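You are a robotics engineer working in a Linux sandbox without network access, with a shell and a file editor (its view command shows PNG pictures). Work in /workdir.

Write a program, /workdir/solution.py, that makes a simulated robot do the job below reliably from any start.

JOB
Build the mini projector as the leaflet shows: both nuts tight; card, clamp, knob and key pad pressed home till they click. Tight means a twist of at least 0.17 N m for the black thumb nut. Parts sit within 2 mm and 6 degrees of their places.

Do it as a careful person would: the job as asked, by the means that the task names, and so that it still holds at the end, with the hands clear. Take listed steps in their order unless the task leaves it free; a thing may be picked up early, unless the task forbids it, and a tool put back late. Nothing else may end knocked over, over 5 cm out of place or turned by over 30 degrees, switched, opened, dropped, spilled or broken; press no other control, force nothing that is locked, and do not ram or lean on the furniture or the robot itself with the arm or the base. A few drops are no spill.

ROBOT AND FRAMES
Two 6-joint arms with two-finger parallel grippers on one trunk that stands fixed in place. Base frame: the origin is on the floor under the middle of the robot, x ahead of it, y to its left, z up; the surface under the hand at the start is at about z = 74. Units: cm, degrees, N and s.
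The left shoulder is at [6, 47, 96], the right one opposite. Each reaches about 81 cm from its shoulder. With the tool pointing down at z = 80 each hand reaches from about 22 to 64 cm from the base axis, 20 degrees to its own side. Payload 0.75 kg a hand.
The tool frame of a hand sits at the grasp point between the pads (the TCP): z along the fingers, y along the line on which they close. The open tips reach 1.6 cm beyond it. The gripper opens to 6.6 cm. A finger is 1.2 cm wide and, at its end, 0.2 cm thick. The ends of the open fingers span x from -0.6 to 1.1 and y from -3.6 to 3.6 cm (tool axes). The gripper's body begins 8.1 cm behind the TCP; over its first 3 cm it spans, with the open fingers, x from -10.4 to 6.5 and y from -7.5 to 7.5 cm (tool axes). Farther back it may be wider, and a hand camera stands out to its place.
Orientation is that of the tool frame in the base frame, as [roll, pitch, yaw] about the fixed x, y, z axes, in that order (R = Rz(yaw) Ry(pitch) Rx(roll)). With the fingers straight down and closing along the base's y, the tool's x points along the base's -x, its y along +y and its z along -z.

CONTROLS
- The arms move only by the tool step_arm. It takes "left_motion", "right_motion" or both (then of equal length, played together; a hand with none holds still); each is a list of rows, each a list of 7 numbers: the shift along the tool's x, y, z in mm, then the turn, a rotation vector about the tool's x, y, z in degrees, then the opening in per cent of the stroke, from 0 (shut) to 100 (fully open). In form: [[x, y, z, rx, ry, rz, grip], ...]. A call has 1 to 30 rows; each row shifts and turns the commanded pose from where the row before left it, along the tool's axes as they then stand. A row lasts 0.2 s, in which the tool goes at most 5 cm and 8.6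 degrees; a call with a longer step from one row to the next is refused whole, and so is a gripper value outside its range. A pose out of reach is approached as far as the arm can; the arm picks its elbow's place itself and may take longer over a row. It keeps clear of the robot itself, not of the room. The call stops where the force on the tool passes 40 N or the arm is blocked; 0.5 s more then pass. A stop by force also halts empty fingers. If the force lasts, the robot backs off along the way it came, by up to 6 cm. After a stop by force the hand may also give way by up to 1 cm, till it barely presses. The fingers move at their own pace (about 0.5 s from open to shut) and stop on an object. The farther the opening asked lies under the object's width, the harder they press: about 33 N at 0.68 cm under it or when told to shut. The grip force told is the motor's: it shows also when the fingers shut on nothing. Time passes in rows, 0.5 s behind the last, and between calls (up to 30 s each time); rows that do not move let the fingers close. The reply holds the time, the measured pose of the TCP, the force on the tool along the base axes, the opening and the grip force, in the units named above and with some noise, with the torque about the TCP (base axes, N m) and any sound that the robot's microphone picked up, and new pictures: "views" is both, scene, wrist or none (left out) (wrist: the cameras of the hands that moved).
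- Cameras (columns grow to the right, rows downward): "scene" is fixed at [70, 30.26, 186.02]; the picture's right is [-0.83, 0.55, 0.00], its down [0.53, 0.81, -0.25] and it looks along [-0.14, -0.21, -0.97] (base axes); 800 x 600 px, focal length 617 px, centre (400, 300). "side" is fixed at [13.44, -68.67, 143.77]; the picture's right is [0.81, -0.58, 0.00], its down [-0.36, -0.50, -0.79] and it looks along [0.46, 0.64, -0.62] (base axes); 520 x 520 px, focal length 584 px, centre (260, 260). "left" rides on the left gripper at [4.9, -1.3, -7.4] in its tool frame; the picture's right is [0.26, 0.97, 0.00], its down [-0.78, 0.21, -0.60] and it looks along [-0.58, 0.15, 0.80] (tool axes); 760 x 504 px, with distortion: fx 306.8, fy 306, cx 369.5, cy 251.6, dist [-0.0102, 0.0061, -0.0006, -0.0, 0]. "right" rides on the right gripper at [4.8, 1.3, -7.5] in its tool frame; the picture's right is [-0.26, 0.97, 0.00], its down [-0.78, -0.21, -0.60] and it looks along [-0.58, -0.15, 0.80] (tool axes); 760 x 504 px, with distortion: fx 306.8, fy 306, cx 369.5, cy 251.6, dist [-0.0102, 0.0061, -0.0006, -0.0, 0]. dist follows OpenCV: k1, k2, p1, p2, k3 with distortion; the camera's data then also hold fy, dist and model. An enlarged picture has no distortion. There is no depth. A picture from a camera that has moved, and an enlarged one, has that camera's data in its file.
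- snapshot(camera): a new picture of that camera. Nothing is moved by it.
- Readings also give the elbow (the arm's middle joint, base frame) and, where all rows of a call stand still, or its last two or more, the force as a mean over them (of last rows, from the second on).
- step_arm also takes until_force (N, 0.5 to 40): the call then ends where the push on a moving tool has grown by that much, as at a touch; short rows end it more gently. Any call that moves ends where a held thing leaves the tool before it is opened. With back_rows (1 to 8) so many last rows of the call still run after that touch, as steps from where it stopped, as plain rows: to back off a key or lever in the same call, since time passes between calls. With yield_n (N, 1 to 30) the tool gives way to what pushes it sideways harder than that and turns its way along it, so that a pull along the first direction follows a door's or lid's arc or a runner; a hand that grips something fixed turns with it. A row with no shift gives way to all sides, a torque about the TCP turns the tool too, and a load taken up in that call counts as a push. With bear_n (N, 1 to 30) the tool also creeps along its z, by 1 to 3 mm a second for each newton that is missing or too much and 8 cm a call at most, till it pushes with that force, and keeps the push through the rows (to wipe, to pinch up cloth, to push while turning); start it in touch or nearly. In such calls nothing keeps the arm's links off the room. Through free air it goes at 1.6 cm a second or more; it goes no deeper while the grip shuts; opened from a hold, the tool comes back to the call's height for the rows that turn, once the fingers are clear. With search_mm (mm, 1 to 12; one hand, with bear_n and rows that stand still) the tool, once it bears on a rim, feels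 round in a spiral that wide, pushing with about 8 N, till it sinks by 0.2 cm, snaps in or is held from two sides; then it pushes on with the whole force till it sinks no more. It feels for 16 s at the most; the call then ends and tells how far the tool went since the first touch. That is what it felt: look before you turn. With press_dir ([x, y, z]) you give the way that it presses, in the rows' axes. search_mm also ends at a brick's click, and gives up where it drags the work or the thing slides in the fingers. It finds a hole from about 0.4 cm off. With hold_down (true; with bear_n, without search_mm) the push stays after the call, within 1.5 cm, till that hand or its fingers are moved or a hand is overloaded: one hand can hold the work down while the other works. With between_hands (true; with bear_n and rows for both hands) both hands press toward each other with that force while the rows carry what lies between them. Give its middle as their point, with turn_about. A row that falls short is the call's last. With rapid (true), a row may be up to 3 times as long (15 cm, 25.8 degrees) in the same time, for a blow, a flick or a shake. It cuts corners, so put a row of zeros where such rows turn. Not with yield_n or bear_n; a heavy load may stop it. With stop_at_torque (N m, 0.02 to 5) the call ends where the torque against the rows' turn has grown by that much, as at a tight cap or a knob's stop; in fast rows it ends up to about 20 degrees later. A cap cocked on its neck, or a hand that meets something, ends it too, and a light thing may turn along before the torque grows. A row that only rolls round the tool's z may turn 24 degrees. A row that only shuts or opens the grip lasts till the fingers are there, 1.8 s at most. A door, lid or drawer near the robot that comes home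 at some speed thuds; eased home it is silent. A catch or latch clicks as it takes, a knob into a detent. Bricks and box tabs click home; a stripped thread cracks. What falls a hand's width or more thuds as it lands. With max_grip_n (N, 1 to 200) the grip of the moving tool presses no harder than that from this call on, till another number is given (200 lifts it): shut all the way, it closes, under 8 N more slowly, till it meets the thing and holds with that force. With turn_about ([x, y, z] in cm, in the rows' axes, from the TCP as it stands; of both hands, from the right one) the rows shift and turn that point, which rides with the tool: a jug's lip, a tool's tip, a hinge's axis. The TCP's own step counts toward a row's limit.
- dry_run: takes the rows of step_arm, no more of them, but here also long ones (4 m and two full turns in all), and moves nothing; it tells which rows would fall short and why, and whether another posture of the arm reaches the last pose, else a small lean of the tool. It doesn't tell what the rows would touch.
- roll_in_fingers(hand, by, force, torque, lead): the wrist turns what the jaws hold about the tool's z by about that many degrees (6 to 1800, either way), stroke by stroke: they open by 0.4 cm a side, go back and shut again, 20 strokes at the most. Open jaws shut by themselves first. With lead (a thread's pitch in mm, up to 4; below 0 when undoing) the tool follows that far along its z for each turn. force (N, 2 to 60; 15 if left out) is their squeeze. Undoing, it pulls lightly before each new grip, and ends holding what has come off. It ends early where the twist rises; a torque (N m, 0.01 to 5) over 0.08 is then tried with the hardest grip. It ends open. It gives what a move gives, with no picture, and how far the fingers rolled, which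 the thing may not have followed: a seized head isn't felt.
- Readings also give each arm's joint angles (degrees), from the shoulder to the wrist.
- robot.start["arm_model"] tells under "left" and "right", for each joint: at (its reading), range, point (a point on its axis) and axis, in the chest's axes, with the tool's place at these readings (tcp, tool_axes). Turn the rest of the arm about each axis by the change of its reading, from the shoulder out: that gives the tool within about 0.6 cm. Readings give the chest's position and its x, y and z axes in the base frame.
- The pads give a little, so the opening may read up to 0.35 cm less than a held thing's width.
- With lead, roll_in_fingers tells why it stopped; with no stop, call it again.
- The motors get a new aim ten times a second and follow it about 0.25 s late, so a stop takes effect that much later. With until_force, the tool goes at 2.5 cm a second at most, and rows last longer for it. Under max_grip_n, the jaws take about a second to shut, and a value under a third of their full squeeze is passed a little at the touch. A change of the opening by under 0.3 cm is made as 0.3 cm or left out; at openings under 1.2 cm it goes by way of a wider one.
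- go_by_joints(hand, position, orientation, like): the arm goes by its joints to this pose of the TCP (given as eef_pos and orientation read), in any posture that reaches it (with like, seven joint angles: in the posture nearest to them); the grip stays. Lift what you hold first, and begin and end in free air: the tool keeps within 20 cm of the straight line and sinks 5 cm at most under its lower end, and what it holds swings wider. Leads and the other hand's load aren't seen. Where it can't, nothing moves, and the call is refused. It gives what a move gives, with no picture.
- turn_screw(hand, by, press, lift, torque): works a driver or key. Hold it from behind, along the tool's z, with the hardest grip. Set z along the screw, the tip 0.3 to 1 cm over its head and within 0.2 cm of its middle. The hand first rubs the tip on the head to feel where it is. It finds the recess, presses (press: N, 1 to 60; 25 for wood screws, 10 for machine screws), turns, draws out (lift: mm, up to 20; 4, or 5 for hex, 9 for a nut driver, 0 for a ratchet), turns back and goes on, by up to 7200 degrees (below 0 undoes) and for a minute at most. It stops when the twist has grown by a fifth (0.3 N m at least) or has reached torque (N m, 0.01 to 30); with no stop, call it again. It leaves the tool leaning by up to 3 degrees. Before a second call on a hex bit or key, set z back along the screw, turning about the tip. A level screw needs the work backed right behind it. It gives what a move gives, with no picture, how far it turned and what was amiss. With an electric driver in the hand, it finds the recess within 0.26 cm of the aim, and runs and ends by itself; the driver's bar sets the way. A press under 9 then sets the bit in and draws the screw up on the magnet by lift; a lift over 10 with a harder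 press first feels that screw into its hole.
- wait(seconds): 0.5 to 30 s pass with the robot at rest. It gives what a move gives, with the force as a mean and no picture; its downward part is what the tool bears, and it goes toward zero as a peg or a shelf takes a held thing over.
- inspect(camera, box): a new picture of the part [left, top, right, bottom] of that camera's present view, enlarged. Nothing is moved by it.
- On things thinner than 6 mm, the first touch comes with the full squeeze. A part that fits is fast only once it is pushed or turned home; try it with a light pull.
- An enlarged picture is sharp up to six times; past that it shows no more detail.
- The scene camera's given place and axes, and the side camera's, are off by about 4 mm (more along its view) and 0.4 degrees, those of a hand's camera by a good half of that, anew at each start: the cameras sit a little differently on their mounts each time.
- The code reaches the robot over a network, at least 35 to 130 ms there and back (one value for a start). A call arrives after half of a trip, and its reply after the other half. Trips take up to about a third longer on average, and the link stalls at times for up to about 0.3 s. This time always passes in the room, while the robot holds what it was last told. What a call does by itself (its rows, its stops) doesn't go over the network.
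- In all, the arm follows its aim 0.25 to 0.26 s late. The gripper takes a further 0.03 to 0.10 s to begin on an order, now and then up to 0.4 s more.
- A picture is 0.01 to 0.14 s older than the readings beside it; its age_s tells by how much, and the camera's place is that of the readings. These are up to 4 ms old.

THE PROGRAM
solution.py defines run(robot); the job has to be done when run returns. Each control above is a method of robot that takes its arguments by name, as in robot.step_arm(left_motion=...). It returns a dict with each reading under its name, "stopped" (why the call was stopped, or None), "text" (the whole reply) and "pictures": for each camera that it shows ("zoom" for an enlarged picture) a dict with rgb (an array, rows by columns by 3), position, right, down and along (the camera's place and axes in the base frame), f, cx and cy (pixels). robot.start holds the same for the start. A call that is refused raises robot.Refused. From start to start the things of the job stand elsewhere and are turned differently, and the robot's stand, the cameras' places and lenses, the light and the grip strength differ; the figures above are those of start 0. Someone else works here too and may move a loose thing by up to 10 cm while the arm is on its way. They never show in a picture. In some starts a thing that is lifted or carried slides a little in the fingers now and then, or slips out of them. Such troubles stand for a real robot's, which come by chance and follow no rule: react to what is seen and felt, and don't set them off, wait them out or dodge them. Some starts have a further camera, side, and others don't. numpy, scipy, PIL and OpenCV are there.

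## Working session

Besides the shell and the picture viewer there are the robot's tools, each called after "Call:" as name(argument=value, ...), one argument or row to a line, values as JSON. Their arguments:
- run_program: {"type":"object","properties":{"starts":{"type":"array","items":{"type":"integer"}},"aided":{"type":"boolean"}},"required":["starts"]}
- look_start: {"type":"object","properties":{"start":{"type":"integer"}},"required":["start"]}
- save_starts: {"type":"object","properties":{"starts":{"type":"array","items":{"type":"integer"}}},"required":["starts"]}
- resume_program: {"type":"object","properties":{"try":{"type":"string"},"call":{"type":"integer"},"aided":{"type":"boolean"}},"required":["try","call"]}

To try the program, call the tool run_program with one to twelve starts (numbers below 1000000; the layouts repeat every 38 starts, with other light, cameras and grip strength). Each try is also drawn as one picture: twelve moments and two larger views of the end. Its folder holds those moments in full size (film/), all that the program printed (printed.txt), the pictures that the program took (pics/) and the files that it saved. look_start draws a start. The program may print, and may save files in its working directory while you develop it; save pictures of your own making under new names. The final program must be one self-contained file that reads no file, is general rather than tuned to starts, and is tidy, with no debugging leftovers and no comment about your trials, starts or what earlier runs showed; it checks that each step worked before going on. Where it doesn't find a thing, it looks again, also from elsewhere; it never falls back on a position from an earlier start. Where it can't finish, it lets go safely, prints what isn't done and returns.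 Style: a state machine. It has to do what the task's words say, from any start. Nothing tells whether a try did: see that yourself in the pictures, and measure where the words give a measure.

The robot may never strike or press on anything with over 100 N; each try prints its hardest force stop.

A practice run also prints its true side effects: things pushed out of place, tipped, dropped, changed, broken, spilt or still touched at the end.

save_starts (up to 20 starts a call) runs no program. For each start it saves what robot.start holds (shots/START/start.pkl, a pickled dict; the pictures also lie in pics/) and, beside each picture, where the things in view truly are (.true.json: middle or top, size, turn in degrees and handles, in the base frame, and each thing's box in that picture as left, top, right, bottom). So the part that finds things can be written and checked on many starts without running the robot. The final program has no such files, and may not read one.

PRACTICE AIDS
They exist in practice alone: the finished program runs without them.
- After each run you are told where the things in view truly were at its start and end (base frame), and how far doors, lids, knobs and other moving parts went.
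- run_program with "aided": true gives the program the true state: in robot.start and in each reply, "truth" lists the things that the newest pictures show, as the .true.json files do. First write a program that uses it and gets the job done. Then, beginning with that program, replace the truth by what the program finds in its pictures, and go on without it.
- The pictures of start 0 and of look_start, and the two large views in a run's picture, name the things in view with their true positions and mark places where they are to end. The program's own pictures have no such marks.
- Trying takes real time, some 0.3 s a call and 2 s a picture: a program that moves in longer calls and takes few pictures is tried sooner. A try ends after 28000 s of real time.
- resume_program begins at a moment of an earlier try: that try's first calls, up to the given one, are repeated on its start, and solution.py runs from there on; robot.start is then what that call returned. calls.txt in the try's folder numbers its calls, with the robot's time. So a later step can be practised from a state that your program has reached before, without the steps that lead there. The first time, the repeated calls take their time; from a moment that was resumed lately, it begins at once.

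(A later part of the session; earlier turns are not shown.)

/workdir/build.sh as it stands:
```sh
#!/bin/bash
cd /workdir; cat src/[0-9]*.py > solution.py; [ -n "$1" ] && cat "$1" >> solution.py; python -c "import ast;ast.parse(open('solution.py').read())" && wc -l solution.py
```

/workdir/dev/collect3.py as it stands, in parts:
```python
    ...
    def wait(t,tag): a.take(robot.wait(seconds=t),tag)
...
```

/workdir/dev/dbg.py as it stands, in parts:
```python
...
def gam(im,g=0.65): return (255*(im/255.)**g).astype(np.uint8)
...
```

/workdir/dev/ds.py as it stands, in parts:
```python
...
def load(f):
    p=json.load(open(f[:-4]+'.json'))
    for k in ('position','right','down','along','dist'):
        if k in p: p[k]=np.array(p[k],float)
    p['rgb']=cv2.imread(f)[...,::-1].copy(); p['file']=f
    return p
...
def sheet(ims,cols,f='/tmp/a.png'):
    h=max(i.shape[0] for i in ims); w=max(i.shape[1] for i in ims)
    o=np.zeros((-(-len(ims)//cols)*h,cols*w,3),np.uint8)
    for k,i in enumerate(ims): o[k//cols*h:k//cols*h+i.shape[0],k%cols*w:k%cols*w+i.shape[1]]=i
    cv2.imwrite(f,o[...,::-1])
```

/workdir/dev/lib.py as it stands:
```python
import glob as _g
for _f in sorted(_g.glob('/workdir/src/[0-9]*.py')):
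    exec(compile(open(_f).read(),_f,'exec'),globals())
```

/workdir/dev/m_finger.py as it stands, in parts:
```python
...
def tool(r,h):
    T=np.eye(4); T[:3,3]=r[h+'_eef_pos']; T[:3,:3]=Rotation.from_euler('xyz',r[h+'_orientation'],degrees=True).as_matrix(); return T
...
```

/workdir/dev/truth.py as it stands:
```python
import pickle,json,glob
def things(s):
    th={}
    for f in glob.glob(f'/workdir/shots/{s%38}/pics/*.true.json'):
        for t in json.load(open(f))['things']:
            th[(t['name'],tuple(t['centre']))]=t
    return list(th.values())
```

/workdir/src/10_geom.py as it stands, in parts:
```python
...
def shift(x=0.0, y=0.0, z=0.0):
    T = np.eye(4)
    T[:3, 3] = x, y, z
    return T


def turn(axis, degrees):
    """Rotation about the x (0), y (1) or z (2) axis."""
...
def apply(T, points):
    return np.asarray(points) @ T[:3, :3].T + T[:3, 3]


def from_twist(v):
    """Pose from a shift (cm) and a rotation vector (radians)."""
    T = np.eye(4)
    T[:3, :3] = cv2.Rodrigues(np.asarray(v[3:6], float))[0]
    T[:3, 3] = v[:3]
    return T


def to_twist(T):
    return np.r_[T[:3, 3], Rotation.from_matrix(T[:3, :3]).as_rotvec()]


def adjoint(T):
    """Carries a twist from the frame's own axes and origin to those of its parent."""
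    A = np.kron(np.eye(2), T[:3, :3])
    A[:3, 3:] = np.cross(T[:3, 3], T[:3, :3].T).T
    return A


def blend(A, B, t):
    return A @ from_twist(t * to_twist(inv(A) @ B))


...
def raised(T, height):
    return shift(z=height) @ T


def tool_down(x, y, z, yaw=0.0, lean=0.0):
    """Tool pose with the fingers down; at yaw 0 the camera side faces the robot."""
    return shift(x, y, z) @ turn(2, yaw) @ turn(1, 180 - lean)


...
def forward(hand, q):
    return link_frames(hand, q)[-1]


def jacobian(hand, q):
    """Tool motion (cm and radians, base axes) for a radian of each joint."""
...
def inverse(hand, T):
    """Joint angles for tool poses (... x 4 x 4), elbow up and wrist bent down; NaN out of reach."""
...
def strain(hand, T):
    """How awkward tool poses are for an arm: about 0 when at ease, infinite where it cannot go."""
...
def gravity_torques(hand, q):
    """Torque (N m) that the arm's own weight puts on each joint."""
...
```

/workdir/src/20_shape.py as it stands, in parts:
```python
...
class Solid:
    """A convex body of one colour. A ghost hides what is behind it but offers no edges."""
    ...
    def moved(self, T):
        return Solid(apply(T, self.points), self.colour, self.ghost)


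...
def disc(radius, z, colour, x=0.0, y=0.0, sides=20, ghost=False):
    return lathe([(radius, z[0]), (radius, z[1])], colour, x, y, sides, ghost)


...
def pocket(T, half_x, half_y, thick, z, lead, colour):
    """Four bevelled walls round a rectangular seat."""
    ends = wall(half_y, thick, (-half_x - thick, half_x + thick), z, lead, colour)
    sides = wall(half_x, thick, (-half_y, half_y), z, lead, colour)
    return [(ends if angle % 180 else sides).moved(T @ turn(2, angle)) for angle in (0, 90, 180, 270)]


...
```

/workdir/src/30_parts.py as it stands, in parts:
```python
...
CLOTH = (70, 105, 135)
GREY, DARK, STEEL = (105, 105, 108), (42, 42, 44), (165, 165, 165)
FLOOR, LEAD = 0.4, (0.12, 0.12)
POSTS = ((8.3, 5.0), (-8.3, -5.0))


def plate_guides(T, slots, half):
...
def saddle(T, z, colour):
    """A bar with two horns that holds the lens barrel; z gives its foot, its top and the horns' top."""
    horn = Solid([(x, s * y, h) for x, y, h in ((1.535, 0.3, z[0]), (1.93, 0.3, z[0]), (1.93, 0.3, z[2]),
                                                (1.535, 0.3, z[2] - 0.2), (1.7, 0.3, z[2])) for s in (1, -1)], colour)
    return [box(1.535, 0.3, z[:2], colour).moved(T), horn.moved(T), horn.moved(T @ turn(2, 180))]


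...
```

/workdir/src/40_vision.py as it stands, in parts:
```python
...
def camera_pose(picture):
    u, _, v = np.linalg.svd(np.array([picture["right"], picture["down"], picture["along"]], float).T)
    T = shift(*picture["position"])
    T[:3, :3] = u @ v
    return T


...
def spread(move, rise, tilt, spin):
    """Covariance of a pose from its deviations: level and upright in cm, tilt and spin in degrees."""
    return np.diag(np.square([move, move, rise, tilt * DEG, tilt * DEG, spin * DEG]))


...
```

```bash
cd /workdir; python - <<'E'
s=open('src/30_parts.py').read()
s=s.replace("GREY, DARK, STEEL = (105, 105, 108), (42, 42, 44), (165, 165, 165)","""GREY, DARK, STEEL, WHITE = (105, 105, 108), (42, 42, 44), (165, 165, 165), (210, 210, 205)
PINK, YELLOW = (190, 115, 125), (220, 185, 48)""")
s+='''

def lamp():
    metal = (165, 168, 175)
    solids = [box(1, 2.5, (0, 0.35), metal), box((0.52, 0.9), 2.49, (0.35, 4.4), metal),
              box((0.52, 0.9), 1.19, (4.4, 4.41), YELLOW), box((0.9, 0.95), 1.0, (1.33, 3.33), WHITE),
              box((0.9, 0.98), 0.6, (1.73, 2.93), YELLOW), box((-0.85, 0.52), 2.38, (0.35, 3.6), (55, 57, 62), True)]
    return solids + [box((-1, 0.52), 0.1, (0.35, 4.4), metal).moved(shift(0, 0.597 * i)) for i in range(-4, 5)]


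def funnel():
    horn = [(x, s * y, 2.35 + t * z) for x, y, z in ((0.81, 2.22, 1.79), (-1.3, 0.91, 0.92)) for s in (1, -1) for t in (1, -1)]
    return [box(1.3, 2.5, (0, 0.27), DARK), box((0.81, 1.28), 2.48, (0.27, 4.4), DARK), Solid(horn, (190, 195, 200)),
            box((1.28, 1.29), 2.02, (0.63, 4.07), WHITE)]


def board():
    solids = [box(2.4, 1.9, (0, 0.21), (40, 105, 55)), box(1.0, (-1.5, 0.1), (0.21, 2.0), (190, 190, 192))]
    solids += pocket(shift(-0.4, 1.1), 1.125, 0.325, 0.26, (0.21, 0.93), LEAD, (200, 195, 175))
    chips = (((-2.05, -1.35), (-0.7, 0.1)), ((1.3, 2.1), (-1.3, -0.5)), ((1.4, 2.0), (-0.16, 0.08)))
    return solids + [box(x, y, (0.21, 0.29), DARK) for x, y in chips]


def speaker():
    return [box(1.1, 1.5, (0, 2.2), DARK), disc(0.97, (2.2, 2.21), (195, 195, 190), sides=24)]


def card():
    return [box(1.1, 0.3, (0, 2.6), (185, 45, 45))]


def plate(rim, pane, half=2.5):
    return [box(0.35, half, (0, 4.4), rim), box(0.355, half - 0.5, (0.6, 3.8), pane, True)]


def fan():
    return [box(0.6, 2.0, (0, 4.0), DARK)]


def lens():
    black, glass = (52, 52, 54), (85, 80, 150)
    rings = ((1.5, (-1.8, 3.1), black), (1.77, (0.38, 0.83), (175, 140, 50)), (1.75, (-3.1, -1.8), black),
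             (1.2, (3.1, 3.11), glass), (1.25, (-3.11, -3.1), glass))
    return [disc(r, span, colour, sides=32).moved(shift(z=1.75) @ turn(0, -90)) for r, span, colour in rings]


def clamp():
    return [box(2.4, 0.6, (4.2, 4.8), YELLOW)] + [box(x, 0.6, (0, 4.2), YELLOW) for x in ((1.8, 2.4), (-2.4, -1.8))]


def cover():
    black = (50, 50, 52)
    solids = [box(9.5, 6.2, (0, LID), WHITE), box(3.55, 0.64, (6.1, 6.9), black)]
    solids += [box(x, 0.64, (LID, 6.1), black) for x in ((2.64, 3.55), (-3.55, -2.64))]
    solids += pocket(shift(-3.0, 3.9), 1.94, 0.945, 0.245, (LID, LID + 0.47), LEAD, black)
    solids += [disc(0.33, (LID, LID + 0.005), DARK, x, y, 14) for x, y in POSTS]
    return solids + [disc(0.31, (LID, LID + 0.8), STEEL, 5.8, -3.4, 14)]


def nut():
    return [disc(1.1, (0.4, 1.2), DARK, sides=28), disc(0.75, (0, 0.4), DARK, sides=20),
            disc(0.33, (1.2, 1.205), (15, 15, 17), sides=16)]


def keypad():
    return [box(1.87, 0.89, (0, 1.47), (120, 120, 122))] + [disc(0.42, (1.47, 1.53), DARK, x, 0, 16) for x in (-1.16, 0, 1.16)]


def knob():
    return [disc(1.2, (0, 1.4), (35, 140, 135), sides=28)]


def rack():
    solids = [box(12.2, 4.0, (0, 0.6), PINK)]
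    for x, half_x, half_y in ((-10, 0.35, 2.5), (-6, 0.35, 2.5), (-2, 0.35, 2.8), (2, 0.35, 2.5), (6, 0.35, 2.5), (10, 0.6, 2)):
        solids += pocket(shift(x), half_x + 0.07, half_y + 0.07, 0.4, (0.6, 1.88), LEAD, PINK)
    return solids


def card_stand():
    return [box(2.4, 1.8, (0, 0.5), PINK)] + pocket(np.eye(4), 1.17, 0.38, 0.4, (0.5, 1.28), LEAD, PINK)


def cradle():
    return [box(2.8, 3.0, (0, 0.39), PINK)] + [s for y in (-1.41, 1.19) for s in saddle(shift(0, y), (0.39, 0.92, 1.94), PINK)]


def leaflet():
    return [box((0, 0.15), 21.6, (0, 28), (205, 200, 190)).moved(turn(1, 31))]


def platform():
    return [box((-20, 18.2), 60, (TABLE, 84.3), (60, 60, 62), True)] + [
        disc(7.5, (84.3, 102), DARK, 6, y, 8, True) for y in (47, -47)]


def fingers(opening):
    """The two fingers in the tool frame; their inner faces flare away from the tips."""
    def section(side, z, x, outer):
        return [(a, side * (opening / 2 + b), z) for a in x for b in (0.09 * (TIP - z), outer)]

    solids = []
    for side in (1, -1):
        waist = section(side, -2.0, (-1.373, 1.565), 1.737)
        root = section(side, -5.0, (-2.8, 2.3), 2.65) + section(side, -7.5, (-2.0, 2.05), 2.65)
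        bulge = disc(1.0, sorted((side * (opening / 2 + 0.55), side * (opening / 2 + 2.65))), DARK, sides=12, ghost=True)
        solids += [Solid(section(side, TIP, (-0.143, 0.855), 0.109) + waist, DARK), Solid(waist + root, DARK, True),
                   bulge.moved(shift(1.93, 0, -4.85) @ turn(0, -90))]
    return solids
'''
s=s.replace('POSTS = ((8.3, 5.0), (-8.3, -5.0))','POSTS = ((8.3, 5.0), (-8.3, -5.0))\nLID = 4.7\nTIP, TIP_MIDDLE, FULL_OPENING = 1.6, 0.36, 6.6')
open('src/30_parts.py','w').write(s)
E
cat > src/50_belief.py <<'E'


# ---------------------------------------------------------------- one Kalman filter for arms, cameras and things

class Belief:
    """The joint uncertainty of all frames, six error terms each."""

    def __init__(self):
        self.frames, self.cov = [], np.zeros((0, 0))

    def enrol(self, frame):
        self.frames.append(frame)
        self.cov = np.pad(self.cov, (0, 6))
        return slice(len(self.cov) - 6, len(self.cov))

    def update(self, H, innovation, noise):
        gain = np.linalg.solve(H @ self.cov @ H.T + noise, H @ self.cov).T
        self.cov -= gain @ H @ self.cov
        self.cov = (self.cov + self.cov.T) / 2
        change = gain @ innovation
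        for frame in self.frames:
            frame.correct(change[frame.slot])


class Frame:
    """A pose relative to a parent frame. Its errors are a shift and a turn in the parent's axes."""

    def __init__(self, belief, parent, local, cov):
        self.belief, self.parent, self.local = belief, parent, local
        self.slot = belief.enrol(self)
        self.loosen(cov)

    @property
    def pose(self):
        return self.parent.pose @ self.local if self.parent else self.local

    def attach(self, parent, pose, cov):
        self.parent, self.local = parent, inv(parent.pose) @ pose if parent else pose
        self.fade(0.0, cov)

    def loosen(self, cov):
        self.belief.cov[self.slot, self.slot] += cov

    def fade(self, keep, cov):
        self.belief.cov[self.slot] *= keep
        self.belief.cov[:, self.slot] *= keep
        self.loosen((1 - keep ** 2) * cov)

    def correct(self, change):
        origin = self.local[:3, 3]
        self.local = shift(*origin) @ from_twist(change) @ shift(*-origin) @ self.local

    def sway(self):
        """The twist about the base origin that each error term gives this frame."""
        H = self.parent.sway() if self.parent else np.zeros((6, len(self.belief.cov)))
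        H[:, self.slot] += adjoint((self.parent.pose if self.parent else np.eye(4)) @ shift(*self.local[:3, 3]))
        return H

    def rides_on(self, other):
        return self.parent is not None and (self.parent is other or self.parent.rides_on(other))


class Joints(Frame):
    """An arm's tool as its joints place it. Its errors are the offsets of the joint readings."""

    BENDING = np.array([0.0, 0.0, 0.05, 0.35, 0.4, 0.0])

    def __init__(self, belief, hand):
        super().__init__(belief, None, np.eye(4), np.diag(np.square(np.array([0.9, 0.6, 0.7, 1.6, 1.0, 1.4]) * DEG)))
        self.hand, self.offsets, self.read, self.bend = hand, np.zeros(6), np.zeros(6), np.zeros(6)

    def take(self, read):
        self.read, self.bend = read, self.BENDING * gravity_torques(self.hand, read)
        self.correct(np.zeros(6))

    def correct(self, change):
        self.offsets = self.offsets + change / DEG
        self.local = forward(self.hand, self.read + self.offsets + self.bend)

    def sway(self):
        H = np.zeros((6, len(self.belief.cov)))
        H[:, self.slot] = adjoint(shift(*self.local[:3, 3])) @ jacobian(self.hand, self.read + self.offsets)
        return H
E
cat > src/55_arm.py <<'E'


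# ---------------------------------------------------------------- arms

class Trouble(Exception):
    """A step did not work out; the state machine looks again and retries."""


def pose_of(reply, hand):
    T = shift(*reply[hand + "_eef_pos"])
    T[:3, :3] = Rotation.from_euler("xyz", reply[hand + "_orientation"], degrees=True).as_matrix()
    return T


def line(A, B, step=2.5):
    """Poses from A (left out) to B, slowing toward the end."""
    distance, angle = gap(A, B)
    count = math.ceil(1.5 * max(distance / step, angle / 6.0, 0.1))
    return [blend(A, B, 1 - (1 - (i + 1) / count) ** 1.5) for i in range(count)]


class Arm:
    """Moves the true tool pose, making up for the joints' offsets, sag and friction."""

    SAG = np.array([0.0, -0.115, -0.12, -0.8, -0.8, 0.0])
    FRICTION = np.array([0.28, 0.74, 0.42, 0.13, 0.18, 0.3])
    STIFFNESS = np.array([2.0, 2.0, 2.0, 0.5, 0.5, 0.3])
    FLEX = spread(0.025, 0.025, 0.1, 0.06)

    def __init__(self, robot, belief, hand):
        self.robot, self.hand = robot, hand
        self.joints = Joints(belief, hand)
        self.tool = Frame(belief, self.joints, np.eye(4), self.FLEX)
        self.aim, self.grip, self.load, self.heard = None, FULL_OPENING, None, ""
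        self.way, self.learned = np.ones(6), np.zeros((2, 6))
        self.take(robot.start)
        self.mount = inv(pose_of(robot.start, hand)) @ camera_pose(robot.start["pictures"][hand])
        self.camera = Frame(belief, self.tool, self.mount, spread(0.2, 0.25, 0.15, 0.15))

    @property
    def pose(self):
        return self.tool.pose

    def take(self, reply):
        self.reply, self.opening = reply, reply[self.hand + "_opening"]
        self.heard += reply["text"]
        read = inverse(self.hand, pose_of(reply, self.hand))
        told = np.delete(reply[self.hand + "_joint angles"], 2)
        self.follow(read if np.abs(read - told).max() < 3 else told)
        if reply["stopped"]:
            self.aim = None
        return reply

    def follow(self, read):
        before = self.joints.pose
        self.joints.take(read)
        distance, angle = gap(before, self.joints.pose)
        keep = math.exp(-distance / 25 - angle / 60)
        self.tool.fade(keep, self.FLEX)
        self.tool.local = from_twist(keep * to_twist(self.tool.local))

    def angles(self, pose):
        """The joint readings at which the tool truly has this pose."""
        q = inverse(self.hand, pose @ inv(self.tool.local))
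        if np.isnan(q).any():
            raise Trouble("a pose is out of reach")
        return q - self.joints.offsets - self.Joints_bend(q)

    def Joints_bend(self, q):
        return Joints.BENDING * gravity_torques(self.hand, q)

    def lag(self, q):
        """How far the command has to lead the joints, going the way they last went."""
        learned = self.learned[(self.way > 0).astype(int), np.arange(6)]
        return self.SAG * gravity_torques(self.hand, q) + self.FRICTION * self.way + learned

    def send(self, aims, **options):
        rows, aim = [], self.aim
        for target in aims:
            distance, angle = gap(aim, target)
            for left in range(math.ceil(max(distance / 4.8, angle / 8.3, 0.5)), 0, -1):
                step = to_twist(inv(aim) @ target) / left
                aim = aim @ from_twist(step)
                rows.append([*step[:3] * 10, *step[3:] / DEG, min(100.0, 100 * self.grip / FULL_OPENING)])
        self.aim = aim
        for first in range(0, len(rows), 30):
            motion = {self.hand + "_motion": np.array(rows[first:first + 30]).tolist()}
            if self.take(self.robot.step_arm(**motion, **options))["stopped"]:
                raise Trouble("the %s arm stopped: %s" % (self.hand, self.reply["stopped"]))

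    def jump(self, pose):
        """Goes by the joints through free air; after it the commanded pose is known."""
        q = self.angles(pose)
        aim = forward(self.hand, q + self.SAG * gravity_torques(self.hand, q))
        angles = Rotation.from_matrix(aim[:3, :3]).as_euler("xyz", degrees=True)
        self.aim = aim
        self.take(self.robot.go_by_joints(hand=self.hand, position=aim[:3, 3].tolist(), orientation=angles.tolist(),
                                          like=np.insert(q, 2, 0).tolist()))

    def glide(self, poses, push=None, learn=True):
        """Follows true tool poses. With push (N, base axes) it also leans on what it touches."""
        expected, aims = self.joints.read, []
        for pose in poses:
            q = self.angles(pose)
            moves = np.where((q - expected) * self.way > 0, True, np.abs(q - expected) > 0.05)
            self.way = np.where(moves, np.sign(q - expected), self.way)
            expected = np.where(moves, q, expected)
            lean = 0.0 if push is None else jacobian(self.hand, q)[:3].T @ push / 100 / self.STIFFNESS
            aims.append(forward(self.hand, q + self.lag(q) + lean))
        self.send(aims)
        if learn and push is None:
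            self.learned[(self.way > 0).astype(int), np.arange(6)] += 0.5 * np.clip(expected - self.joints.read, -0.5, 0.5)

    def miss(self, pose, point=(0, 0, TIP)):
        """How far a point that rides on the tool is from where this tool pose would put it."""
        return apply(pose, point) - apply(self.pose, point)

    def move(self, pose, within=0.3, point=(0, 0, TIP), step=2.5):
        """A straight move, corrected until the point is this close to its aim."""
        self.glide(line(self.pose, pose, step))
        for _ in range(7):
            if np.linalg.norm(self.miss(pose, point) * [1, 1, 0.6]) < within:
                break
            self.glide([pose])
        return float(np.linalg.norm(self.miss(pose, point)))

    def set_grip(self, opening):
        self.grip = min(opening, FULL_OPENING)
        self.send([self.aim] * 2)
E
cat > dev/exp1.py <<'E'


import pickle
def run(robot):
    log=[]
    try: run1(robot,log)
    finally: pickle.dump(log,open('log.pkl','wb'))
def run1(robot,log):
    b=Belief(); A={h:Arm(robot,b,h) for h in HANDS}
    A['right'].jump(tool_down(20,-70,105,-50))
    a=A['left']; tr={t['name']:t for t in robot.start['truth']}
    def rec(tag): log.append(dict(tag=tag,aim=a.aim,q=a.joints.read,r={k:v for k,v in a.reply.items() if k!='pictures'}))
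    def pic(P,r):
        T=a.camera.pose; X=apply(inv(T),P); u=X[:2]/X[2]*306+[370,252]; h=max(42,306*r/X[2])
        robot.inspect(camera='left',box=[int(u[0]-1.5*h),int(max(0,u[1]-h)),int(u[0]+1.5*h),int(max(0,u[1]-h)+2*h)])
    a.jump(tool_down(40,28,92,0)); a.set_grip(0)
    rng=np.random.default_rng(0)
    for P,yaw in (((38,27),0),((25,55),0),((60,42),0)):
        T=tool_down(*P,90,yaw); a.move(raised(a.pose,90-a.pose[2,3])); a.jump(T); 
        for i in range(4):
            G=raised(shift(*rng.normal(0,.3,3))@T,-6-i); a.glide(line(a.pose,G)); e=[a.miss(G)*10]
            for k in range(4): a.glide([G]); e.append(a.miss(G)*10)
            print(np.round(e,1).tolist())
        a.move(raised(T,-12.5),.1); G=a.pose
        for i in range(1,12):
            a.glide([raised(G,-.3*i)],learn=False); rec('touch'); print(round(a.pose[2,3],2),a.reply['left_contact_force'],end=' ')
        G=a.pose; print()
        for F in (3,6,10,15,10,5):
            a.glide([G]*2,push=np.array([0,0,-F])); rec('push'); print(F,np.round(a.miss(G),2),a.reply['left_contact_force'],a.reply['left_wrist_torque'])
        for F in ((3,0,-10),(-3,0,-10),(0,3,-10),(0,-3,-10)):
            a.glide([G]*2,push=np.array(F)); rec('push'); print(F,np.round(a.miss(G),2),a.reply['left_contact_force'])
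        a.glide([G,raised(G,2)],learn=False)
    a.move(raised(a.pose,14)); a.set_grip(6.6)
    def peer(P,az,el,d,r):
        for roll in (0,):
            D=turn(2,az)[:3,:3]@[math.cos(el*DEG),0,-math.sin(el*DEG)]
            for lean in (0,):
                T=tool_down(0,0,0,az,(90-el)-15); c=(T@a.mount)[:3,3]; T[:3,3]=np.array(P)-D*d-c
                if not np.isfinite(strain('left',T)): print('no',P,az); return
                a.move(raised(a.pose,max(0,93-a.pose[2,3]))); a.jump(raised(T,max(0,93-T[2,3]))); a.move(T); pic(P,r)
    for name,P,azs,r in (('rack',(47.1,36.4,77.5),(-90,90),4),('rack',(47.1,44.4,77.5),(-90,90),4),('rack',(47.1,49.4,77.5),(-90,90),3.5),('fan',(55.9,45.1,76),(-89,91),3),('card',(24.7,30.6,76),(-20,160),2.2),('lens',(52.9,12,76),(14,-76),3.5)):
        for az in azs:
            try: peer(P,az,50,19,r)
            except (Trouble,robot.Refused) as e: print(name,az,e)
E
./build.sh dev/exp1.py; python - <<'E'
import sys; sys.path.insert(0,'/workdir/dev')
from truth import *
for t in things(3): print(t['name'],t['centre'],end='; ')
E
```

```text
928 solution.py
projector chassis [40.0, 13.0, 77.5]; finned lamp block [30.2, 39.0, 76.2]; reflector funnel [51.9, 22.8, 76.2]; grooved lens plate [47.2, 46.4, 76.8]; orange heat filter [47.1, 38.4, 76.8]; blue picture panel [47.2, 50.4, 76.8]; grooved lens plate [47.1, 34.4, 76.8]; green framed mirror [47.1, 42.4, 76.8]; cooling fan [55.9, 45.1, 76.0]; green main board [31.3, 30.4, 75.0]; speaker [28.3, 18.0, 75.1]; projector lens [52.9, 12.0, 75.8]; white projector cover [47.3, -21.4, 77.4]; red driver card [24.7, 30.6, 75.8]; yellow lens clamp [25.0, 9.2, 74.6]; black thumb nut [50.9, -2.2, 74.6]; 
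```

```bash
cd /workdir; sed -i 's/((25,55),0),((60,42),0)/((29,55),0),((59,37),0)/' dev/exp1.py; ./build.sh dev/exp1.py
```

```text
928 solution.py
```

Call:
run_program(
  starts=[3],
  aided=true,
)

```text
start 3: the program crashed; ended at 75 s after 85 calls; force stops 1, the hardest at 47 N; side effects: none; picture: runs/011_start3/film.png
truly, at the start (base frame, cm): projector chassis middle [40.0, 13.0, 77.5], turned -90.0 degrees; finned lamp block middle [30.2, 39.0, 76.2], turned 110.0 degrees; reflector funnel middle [51.9, 22.8, 76.2], turned -88.0 degrees; grooved lens plate middle [47.2, 46.4, 76.8], turned -90.0 degrees; orange heat filter middle [47.1, 38.4, 76.8], turned -90.0 degrees; blue picture panel middle [47.2, 50.4, 76.8], turned -90.0 degrees; grooved lens plate middle [47.1, 34.4, 76.8], turned -90.0 degrees; green framed mirror middle [47.1, 42.4, 76.8], turned -90.0 degrees; cooling fan middle [55.9, 45.1, 76.0], turned -89.0 degrees; green main board middle [31.3, 30.4, 75.0], turned 98.0 degrees; speaker middle [28.3, 18.0, 75.1], turned -9.0 degrees; projector lens middle [52.9, 12.0, 75.8], turned -76.0 degrees; white projector cover middle [47.3, -21.4, 77.4], turned 151.0 degrees; red driver card middle [24.7, 30.6, 75.8], turned -110.0 degrees; yellow lens clamp middle [25.0, 9.2, 74.6], turned -76.0 degrees; black thumb nut middle [50.9, -2.2, 74.6], turned -64.0 degrees
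truly, at the end (base frame, cm): projector chassis middle [40.0, 13.0, 77.5], turned -90.0 degrees; finned lamp block middle [30.2, 39.0, 76.2], turned 110.0 degrees; reflector funnel middle [51.9, 22.8, 76.2], turned -88.0 degrees; grooved lens plate middle [47.2, 46.4, 76.8], turned -90.0 degrees; orange heat filter middle [47.1, 38.4, 76.8], turned -90.0 degrees; blue picture panel middle [47.2, 50.4, 76.8], turned -90.0 degrees; grooved lens plate middle [47.1, 34.4, 76.8], turned -90.0 degrees; green framed mirror middle [47.1, 42.4, 76.8], turned -90.0 degrees; cooling fan middle [55.9, 45.1, 76.0], turned -89.0 degrees; green main board middle [31.3, 30.4, 75.0], turned 98.0 degrees; speaker middle [28.3, 18.0, 75.1], turned -9.0 degrees; projector lens middle [52.9, 12.0, 75.8], turned -76.0 degrees; white projector cover middle [47.3, -21.4, 77.4], turned 151.0 degrees; red driver card middle [24.7, 30.6, 75.8], turned -110.0 degrees; yellow lens clamp middle [25.0, 9.2, 74.6], turned -76.0 degrees; black thumb nut middle [50.9, -2.2, 74.6], turned -64.0 degrees
[-1.1, 0.7, -1.5], [1.8, -0.9, 1.0]]
[[-0.5, -0.4, -1.0], [-0.1, -0.2, -0.2], [1.2, 0.2, 0.4], [-0.2, 1.1, -0.8], [-1.2, 0.9, -1.9]]
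77.38 [-0.6, 0.5, 0.9] 77.07 [0.2, -0.5, 1.3] 76.72 [0.6, 0.5, 0.8] 76.47 [-0.3, 0.7, 1.1] 76.08 [-0.3, 0.8, 0.1] 75.78 [0.1, 0.8, 1.5] 75.52 [-2.0, 1.7, 6.3] 75.51 [-6.0, 5.8, 12.8] 75.5 [-7.9, 6.4, 20.0] 75.49 [-11.7, 7.8, 27.6] 75.48 [-14.0, 10.5, 33.5] 
3 [ 0.03  0.01 -0.02] [-4.0, 2.6, 16.7] [0.03, 0.04, 0.01]
6 [ 0.03  0.01 -0.02] [-4.3, 1.4, 20.5] [0.04, 0.01, -0.04]
10 [ 0.04  0.   -0.  ] [-2.3, -1.9, 25.7] [-0.01, 0.03, 0.1]
15 [ 0.01  0.02 -0.  ] [-1.3, 0.0, 38.1] [0.06, 0.05, -0.02]
10 [ 0.02  0.01 -0.02] [-1.9, -0.7, 27.9] [-0.01, -0.01, -0.04]
5 [ 0.02  0.   -0.03] [-2.6, 1.1, 18.1] [0.08, 0.05, 0.09]
(3, 0, -10) [ 0.02  0.   -0.04] [-6.3, 2.5, 18.6]
(-3, 0, -10) [ 0.05  0.03 -0.04] [7.6, -3.1, 13.5]
(0, 3, -10) [ 0.05  0.01 -0.04] [3.2, -6.0, 13.1]
(0, -3, -10) [ 0.02  0.01 -0.02] [-5.2, 3.6, 28.3]
[[-1.3, -1.7, -0.4], [-1.4, -1.1, -1.2], [1.2, 0.4, 0.8], [1.4, 0.4, 1.1], [-1.2, 0.0, -0.7]]
[[0.6, -0.4, 0.6], [-0.4, -0.9, 0.8], [-0.7, -0.1, 0.2], [-0.8, -0.2, -0.4], [-0.7, 0.9, 0.4]]
[[1.2, -0.1, -0.2], [-0.6, 0.1, -0.4], [-1.3, -0.7, -0.6], [0.4, -0.2, -0.3], [0.6, 0.1, -0.2]]
[[-0.2, -0.2, -1.2], [-0.0, -0.1, 0.1], [0.0, -0.5, 1.0], [1.1, 0.2, 0.6], [1.6, 0.1, 0.6]]
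77.27 [0.5, 0.2, 1.0] 76.97 [0.5, -0.1, 1.3] 76.65 [0.2, 0.7, 1.1] 76.35 [-1.6, -1.0, 0.5] 76.04 [-0.3, -1.2, 1.4] 75.74 [-1.1, 0.0, 1.6] 75.57 [-3.6, -0.3, 10.7] 75.53 [-5.5, -1.4, 31.2] 75.52 [-11.6, -1.7, 37.3] Traceback (most recent call last):
  File "<frozen runpy>", line 203, in _run_module_as_main
  File "<frozen runpy>", line 88, in _run_code
  File "solution.py", line 890, in run
    try: run1(robot,log)
         ~~~~^^^^^^^^^^^
  File "solution.py", line 910, in run1
    a.glide([raised(G,-.3*i)],learn=False); rec('touch'); print(round(a.pose[2,3],2),a.reply['left_contact_force'],end=' ')
    ~~~~~~~^^^^^^^^^^^^^^^^^^^^^^^^^^^^^^^
  File "solution.py", line 865, in glide
    self.send(aims)
    ~~~~~~~~~^^^^^^
  File "solution.py", line 844, in send
    raise Trouble("the %s arm stopped: %s" % (self.hand, self.reply["stopped"]))
<run_path>.Trouble: the left arm stopped: stopped in row 1 (left hand): the force on the tool passed its limit at 47 N (the readings are from after the stop); the commanded pose is now the measured one
```

```bash
cd /workdir; python - <<'E'
s=open('src/55_arm.py').read()
s=s.replace('''            self.aim = None
        return reply''','''            self.aim = pose_of(reply, self.hand)
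        return reply''')
s=s.replace("self.Joints_bend(q)\n\n    def Joints_bend(self, q):\n        return Joints.BENDING * gravity_torques(self.hand, q)","Joints.BENDING * gravity_torques(self.hand, q)")
open('src/55_arm.py','w').write(s)
s=open('dev/exp1.py').read()
a=s.index("    for P,yaw in"); b=s.index("    a.move(raised(a.pose,14))")
s=s[:a]+'''    G=tool_down(38,27,80,0); a.move(G); a.move(raised(G,-2))
    def series(tag,f,n=12):
        for i in range(n): f(i); rec(tag)
    series('free_wait',lambda i:a.take(robot.wait(seconds=.5)))
    series('free_zero1',lambda i:a.send([a.aim]))
    series('free_zero4',lambda i:a.send([a.aim]*4))
    series('free_tiny',lambda i:a.send([raised(a.aim,.002*(-1)**i)]))
    a.move(raised(G,-4.0)); a.send([raised(a.aim,-1.0)]); a.send([a.aim]*3)
    series('c_wait',lambda i:a.take(robot.wait(seconds=.5)))
    series('c_zero1',lambda i:a.send([a.aim]))
    series('c_zero4',lambda i:a.send([a.aim]*4))
    series('c_tiny',lambda i:a.send([raised(a.aim,.002*(-1)**i)]))
    q0=inverse('left',a.aim)
    for j in range(6):
        for d in (.5,1,-.5,-1,0):
            q=q0.copy(); q[j]+=d*(0.6 if j<3 else 2); a.send([forward('left',q)]*3); rec('k%d'%j)
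    a.move(raised(G,0))
    for sp in (0.03,0.1):
        a.move(raised(G,1)); series('slow%g'%sp,lambda i:a.send([raised(a.aim,-sp*(k+1)) for k in range(2)]),16)
'''+s[b:]
open('dev/exp1.py','w').write(s)
E
./build.sh dev/exp1.py
```

```text
929 solution.py
```

Call:
run_program(
  starts=[3],
  aided=true,
)

```text
start 3: the program ran to its end; ended at 253 s after 220 calls; force stops 0; side effects: none; picture: runs/012_start3/film.png
truly, at the start (base frame, cm): projector chassis middle [40.0, 13.0, 77.5], turned -90.0 degrees; finned lamp block middle [30.2, 39.0, 76.2], turned 110.0 degrees; reflector funnel middle [51.9, 22.8, 76.2], turned -88.0 degrees; grooved lens plate middle [47.2, 46.4, 76.8], turned -90.0 degrees; orange heat filter middle [47.1, 38.4, 76.8], turned -90.0 degrees; blue picture panel middle [47.2, 50.4, 76.8], turned -90.0 degrees; grooved lens plate middle [47.1, 34.4, 76.8], turned -90.0 degrees; green framed mirror middle [47.1, 42.4, 76.8], turned -90.0 degrees; cooling fan middle [55.9, 45.1, 76.0], turned -89.0 degrees; green main board middle [31.3, 30.4, 75.0], turned 98.0 degrees; speaker middle [28.3, 18.0, 75.1], turned -9.0 degrees; projector lens middle [52.9, 12.0, 75.8], turned -76.0 degrees; white projector cover middle [47.3, -21.4, 77.4], turned 151.0 degrees; red driver card middle [24.7, 30.6, 75.8], turned -110.0 degrees; yellow lens clamp middle [25.0, 9.2, 74.6], turned -76.0 degrees; black thumb nut middle [50.9, -2.2, 74.6], turned -64.0 degrees
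truly, at the end (base frame, cm): projector chassis middle [40.0, 13.0, 77.5], turned -90.0 degrees; finned lamp block middle [30.2, 39.0, 76.2], turned 110.0 degrees; reflector funnel middle [51.9, 22.8, 76.2], turned -88.0 degrees; grooved lens plate middle [47.2, 46.4, 76.8], turned -90.0 degrees; orange heat filter middle [47.1, 38.4, 76.8], turned -90.0 degrees; blue picture panel middle [47.2, 50.4, 76.8], turned -90.0 degrees; grooved lens plate middle [47.1, 34.4, 76.8], turned -90.0 degrees; green framed mirror middle [47.1, 42.4, 76.8], turned -90.0 degrees; cooling fan middle [55.9, 45.1, 76.0], turned -89.0 degrees; green main board middle [31.3, 30.4, 75.0], turned 98.0 degrees; speaker middle [28.3, 18.0, 75.1], turned -9.0 degrees; projector lens middle [52.9, 12.0, 75.8], turned -76.0 degrees; white projector cover middle [47.3, -21.4, 77.4], turned 151.0 degrees; red driver card middle [24.7, 30.6, 75.8], turned -110.0 degrees; yellow lens clamp middle [25.0, 9.2, 74.6], turned -76.0 degrees; black thumb nut middle [50.9, -2.2, 74.6], turned -64.0 degrees
```

```bash
cd /workdir; cp -r runs/012_start3 data/close_start3; cat runs/012_start3/printed.txt | head; cd dev; export OMP_NUM_THREADS=1; cat > /tmp/t.py <<'E'
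import sys; sys.path.insert(0,'/workdir/dev')
from dbg import *
log=pickle.load(open('/workdir/data/close_start3/log.pkl','rb'))
np.set_printoptions(precision=2)
for tag in dict.fromkeys(e['tag'] for e in log):
    L=[e for e in log if e['tag']==tag]
    P=np.array([e['r']['left_eef_pos'] for e in L]); F=np.array([e['r'].get('left_mean force',e['r']['left_contact_force']) for e in L]); q=np.array([e['q'] for e in L]); A=np.array([e['aim'][:3,3] for e in L])
    if tag[0]=='k':
        j=int(tag[1]); J=jacobian('left',q[0]); W=np.array([np.r_[np.array(f)/100,e['r']['left_wrist_torque']] for f,e in zip(F,L)]); tau=W@J; lag=np.array([inverse('left',e['aim'])-e['q'] for e in L])
        print(tag,'lag',lag[:,j],'tau',-tau[:,j],'k',np.polyfit(lag[:,j],-tau[:,j],1))
    else: print(tag,'pos diff sd mm',np.diff(P-A,axis=0).std(0)*10/1.41,'F sd',np.diff(F,axis=0).std(0)/1.41,'q',np.diff(q,axis=0).std(0)/1.41)
    if tag in('free_zero1','free_tiny','slow0.03'): print(((P-A)*10).round(1).T)
    if tag in('c_zero1',): print(F.T)
fs=sorted(glob.glob('/workdir/data/close_start3/pics/*zoom.png'))
sheet([cv2.resize(gam(load(f)['rgb'],.8),(456,303),interpolation=cv2.INTER_AREA) for f in fs],3)
E
python /tmp/t.py
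```

```text
free_wait pos diff sd mm [0.05 0.03 0.04] F sd [0.18 0.17 0.18] q [0.02 0.01 0.02 0.05 0.04 0.06]
free_zero1 pos diff sd mm [0.04 0.03 0.04] F sd [0.09 0.28 0.18] q [0.01 0.01 0.01 0.   0.01 0.02]
[[-2.  -2.  -2.1 -2.2 -2.2 -2.3 -2.3 -2.3 -2.4 -2.4 -2.4 -2.3]
 [ 3.5  3.5  3.5  3.5  3.5  3.5  3.6  3.5  3.5  3.5  3.5  3.5]
 [-3.3 -3.4 -3.4 -3.5 -3.6 -3.6 -3.7 -3.7 -3.7 -3.8 -3.8 -3.9]]
free_zero4 pos diff sd mm [0.03 0.05 0.06] F sd [0.17 0.17 0.16] q [0.01 0.01 0.02 0.03 0.03 0.04]
free_tiny pos diff sd mm [0.02 0.   0.04] F sd [0.23 0.24 0.14] q [0.   0.   0.   0.   0.01 0.02]
[[-2.7 -2.7 -2.7 -2.7 -2.8 -2.8 -2.8 -2.8 -2.8 -2.8 -2.8 -2.8]
 [ 3.4  3.4  3.4  3.4  3.4  3.4  3.4  3.4  3.4  3.4  3.4  3.4]
 [-4.8 -4.8 -4.8 -4.8 -4.9 -4.9 -4.9 -4.9 -5.  -5.  -5.  -5. ]]
c_wait pos diff sd mm [0.1  0.05 0.04] F sd [0.09 0.15 0.19] q [0.02 0.01 0.02 0.04 0.03 0.06]
c_zero1 pos diff sd mm [0.05 0.02 0.04] F sd [0.21 0.21 0.19] q [0.01 0.01 0.02 0.03 0.02 0.03]
[[-0.11 -0.07 -0.04 -0.2  -0.66 -0.3  -0.37  0.01 -0.26  0.09 -0.23 -0.59]
 [ 0.54  0.09  0.25  0.33  0.13  0.14  0.5  -0.02  0.41  0.39  0.19  0.44]
 [ 0.53  0.71  0.35  0.31  0.83  0.41  0.57  0.89  0.68  0.73  0.58  0.69]]
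c_zero4 pos diff sd mm [0.03 0.02 0.05] F sd [0.12 0.14 0.16] q [0.01 0.01 0.01 0.02 0.03 0.03]
c_tiny pos diff sd mm [0.03 0.   0.04] F sd [0.1  0.28 0.16] q [0.   0.01 0.01 0.   0.   0.  ]
k0 lag [ 0.49  0.3  -0.16 -0.31  0.3 ] tau [-0.04  0.13 -0.09 -0.02 -0.19] k [ 0.02 -0.04]
k1 lag [-0.39 -0.09 -1.   -1.29 -0.69] tau [ 0.59  1.57  0.2  -0.21 -0.03] k [1.32 1.34]
k2 lag [-0.04  0.2  -0.68 -0.61 -0.2 ] tau [ 0.82  1.95 -0.21 -0.54  0.34] k [2.47 1.13]
k3 lag [-0.08  0.15  0.14 -0.36  0.2 ] tau [-0.01 -0.04 -0.02 -0.01  0.03] k [ 0.01 -0.01]
k4 lag [ 0.31  0.54 -1.49 -1.96 -0.15] tau [ 0.1   0.18 -1.61 -2.71 -0.57] k [ 1.09 -0.32]
k5 lag [ 0.85  0.11 -0.27 -0.03  0.23] tau [ 0.03 -0.   -0.    0.01  0.02] k [0.03 0.01]
slow0.03 pos diff sd mm [0.24 0.13 0.29] F sd [0.61 0.48 0.67] q [0.02 0.04 0.02 0.04 0.06 0.05]
[[ -8.3  -8.1  -7.8  -6.8  -6.4  -5.7  -5.6  -5.4  -5.1  -4.6  -4.5  -3.8  -3.8  -4.   -3.1  -3.1]
 [  3.2   3.1   2.9   2.6   2.4   2.1   2.1   2.1   1.9   1.3   1.3   1.1   1.2   1.2   0.8   0.9]
 [-11.4 -10.6  -9.8  -9.1  -8.5  -7.6  -6.9  -6.3  -5.7  -5.2  -4.7  -4.   -3.5  -4.4  -4.1  -3.6]]
slow0.1 pos diff sd mm [0.31 0.21 0.63] F sd [0.72 0.36 0.66] q [0.02 0.09 0.05 0.04 0.06 0.06]
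```

View /tmp/a.png

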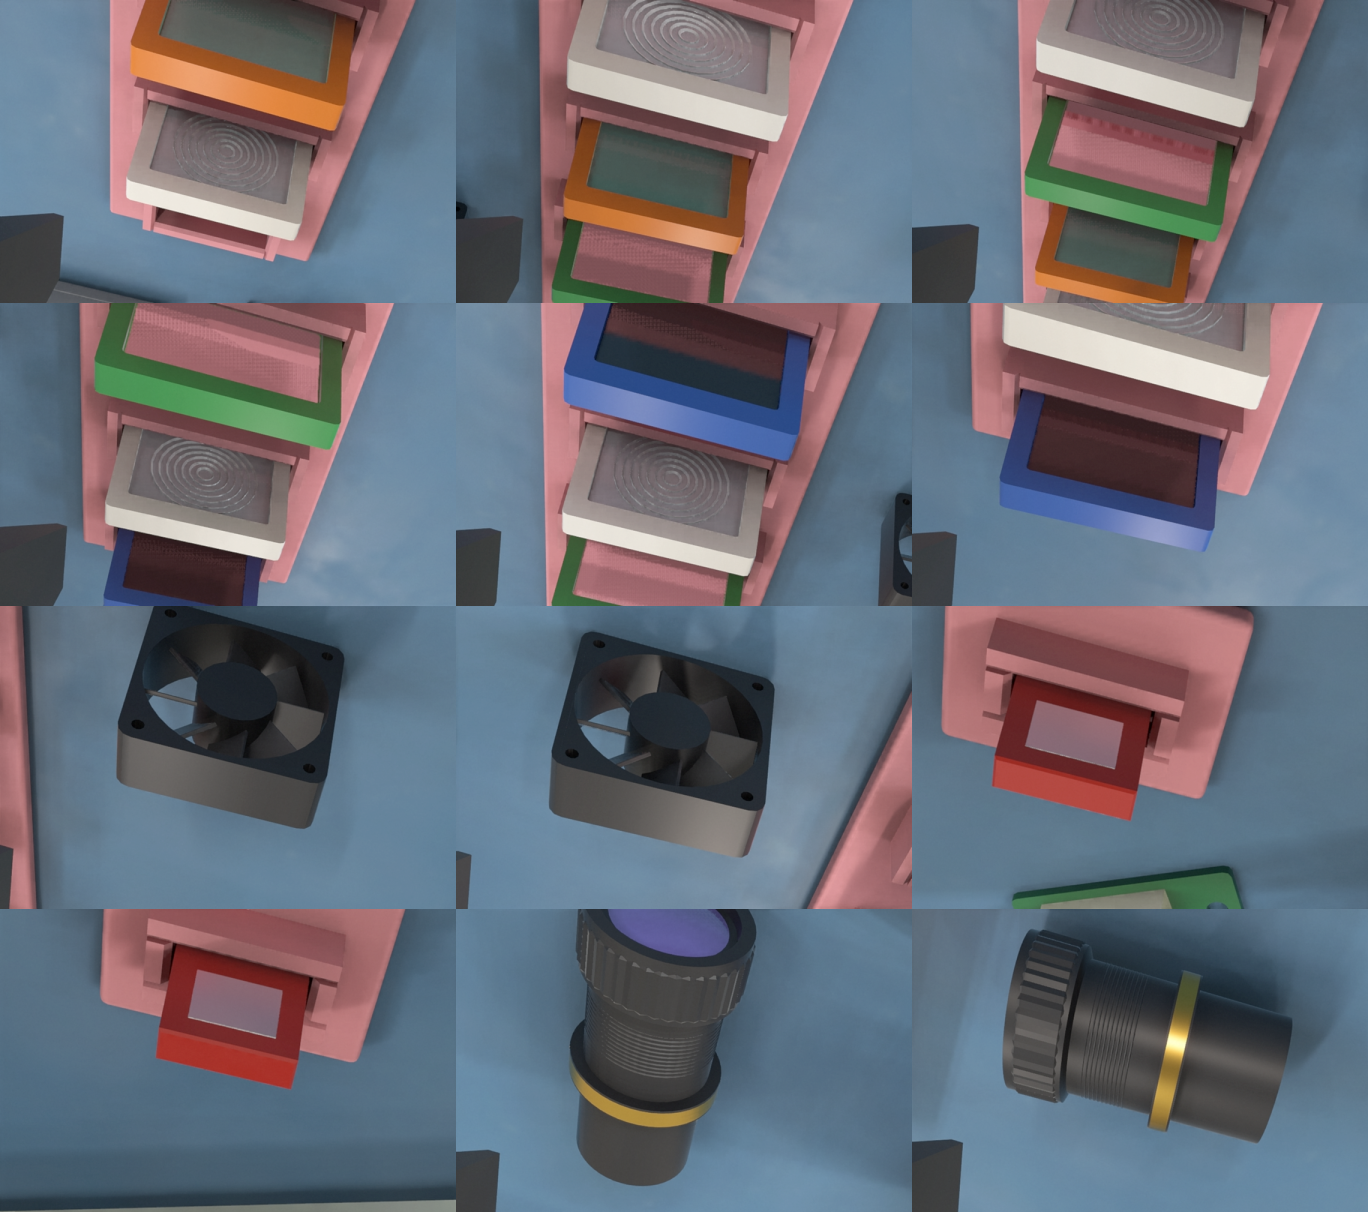

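```bash
cd /workdir/dev; export OMP_NUM_THREADS=1; cat > /tmp/t.py <<'E'
import sys; sys.path.insert(0,'/workdir/dev')
from dbg import *
from scipy.optimize import least_squares
np.set_printoptions(precision=2)
log=pickle.load(open('/workdir/data/grip_start0/log.pkl','rb'))
L=[e for e in log if e['tag']=='stair']
qc=np.array([inverse('left',e['cmd']) for e in L]); qr=np.array([inverse('left',e['read']) for e in L])
Pc=np.array([e['cmd'][:3,3] for e in L]); Pr=np.array([e['read'][:3,3] for e in L])
segs=[np.arange(8,26),np.arange(43,76),np.arange(91,101)]
def detr(X):
    o=[]
    for s in segs:
        A=np.vander(s-s.mean(),2); o.append(X[s]-A@np.linalg.lstsq(A,X[s],rcond=None)[0])
    return np.vstack(o)
I=np.concatenate(segs)
for name,R,C,qs in (('cart',detr(Pr-Pc),Pc[I],np.arange(.05,.6,.0005)),('joint',detr(qr-qc),qc[I],np.arange(.21,1.5,.002))):
    print(name,R.std(0))
    for j in range(R.shape[1]):
        pw=np.abs(np.exp(2j*np.pi*C[:,j][None]/qs[:,None])@R[:,j])**2/len(I)/(R[:,j]**2).sum()*2
        print(j,qs[pw.argmax()].round(3),pw.max().round(2))
r=detr(qr-qc); print('autocorr',[(r[1:,j]*r[:-1,j]).mean()/r[:,j].var() for j in range(6)])
u,s,v=np.linalg.svd(r,full_matrices=False); print(s/np.sqrt(len(r))); print(v)
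J=jacobian('left',qc[0])*DEG; c=r@J.T*[10,10,10,57,57,57]; print(c.std(0)); print(np.corrcoef(c.T))
for k in (5,10,15,20):
    w=(c[:,:3]+np.cross(c[:,3:]*DEG,[0,0,k*10])); print(k,w.std(0))
# same command visited on the way up and on the way down
E
python /tmp/t.py
```

```text
cart [0.05 0.04 0.05]
0 0.465 0.21
1 0.33 0.16
2 0.126 0.19
joint [0.06 0.08 0.09 0.11 0.15 0.11]
0 0.346 0.26
1 1.198 0.18
2 0.892 0.16
3 1.0 0.11
4 1.336 0.17
5 0.762 0.18
autocorr [np.float64(-0.15666559880153186), np.float64(0.38865209367035003), np.float64(0.30641313932377734), np.float64(0.23442732051822993), np.float64(0.23285574074417462), np.float64(0.3225436518894528)]
[0.17 0.12 0.11 0.06 0.05 0.04]
[[-0.06  0.36 -0.41 -0.06  0.83  0.05]
 [-0.38 -0.08 -0.1   0.51  0.04 -0.76]
 [ 0.07 -0.15 -0.17 -0.8  -0.04 -0.55]
 [ 0.13 -0.26  0.79 -0.03  0.52 -0.14]
 [ 0.11 -0.87 -0.39  0.13  0.19  0.18]
 [ 0.9   0.15 -0.12  0.27 -0.02 -0.28]]
[0.47 0.41 0.55 0.13 0.14 0.11]
[[ 1.   -0.03  0.56 -0.36 -0.61 -0.27]
 [-0.03  1.   -0.31  0.6   0.49 -0.05]
 [ 0.56 -0.31  1.   -0.5  -0.66 -0.34]
 [-0.36  0.6  -0.5   1.    0.45 -0.12]
 [-0.61  0.49 -0.66  0.45  1.    0.45]
 [-0.27 -0.05 -0.34 -0.12  0.45  1.  ]]
5 [0.41 0.36 0.55]
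10 [0.38 0.33 0.55]
15 [0.38 0.34 0.55]
20 [0.43 0.39 0.55]
```

```bash
cd /workdir; cat > dev/exp2.py <<'E'


import pickle
def run(robot):
    log=[]
    try: run1(robot,log)
    finally: pickle.dump(log,open('log.pkl','wb'))
def run1(robot,log):
    b=Belief(); A={h:Arm(robot,b,h) for h in HANDS}
    A['right'].jump(tool_down(20,-70,105,-50))
    a=A['left']
    def rec(tag): log.append(dict(tag=tag,aim=a.aim,q=a.joints.read,r={k:v for k,v in a.reply.items() if k!='pictures'}))
    T=tool_down(44,25,97,0); a.jump(T); q0=inverse('left',T); d=np.array([1,1,-1,1,1,1])
    for step,rows,hold in ((.025,1,0),(.05,1,0),(.1,1,0),(.1,4,0),(.1,1,3),(.3,1,0),(.3,6,0),(.3,3,3)):
        a.send([forward('left',q0-4*d)]*2); a.send([forward('left',q0-t*d) for t in (3,2,1.5,1,.5,.2,0)])
        for i in range(24):
            a.send([forward('left',q0+step*(i+(k+1)/rows)*d) for k in range(rows)]+[forward('left',q0+step*(i+1)*d)]*hold); rec((step,rows,hold))
    a.jump(tool_down(40,28,92,0)); a.set_grip(0)
    G=tool_down(38,27,80,0); a.move(G); a.move(raised(G,-4.0))
    while a.reply['left_contact_force'][2]<10: a.send([raised(a.aim,-.15)]*2)
    A0=a.aim
    for s in (0,.01,.03,.1):
        for i in range(14): a.send([shift(0,s*(-1)**i)@A0]*3); rec(('c',s))
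    q0=inverse('left',A0)
    for j in range(5):
        for dd in (.5,1,0,-.5,-1,0):
            q=q0.copy(); q[j]+=dd*(0.45 if j<3 else 1.2); a.send([forward('left',q)]*3); rec(('k',j))
    a.move(raised(G,5))
E
./build.sh dev/exp2.py
```

```text
909 solution.py
```

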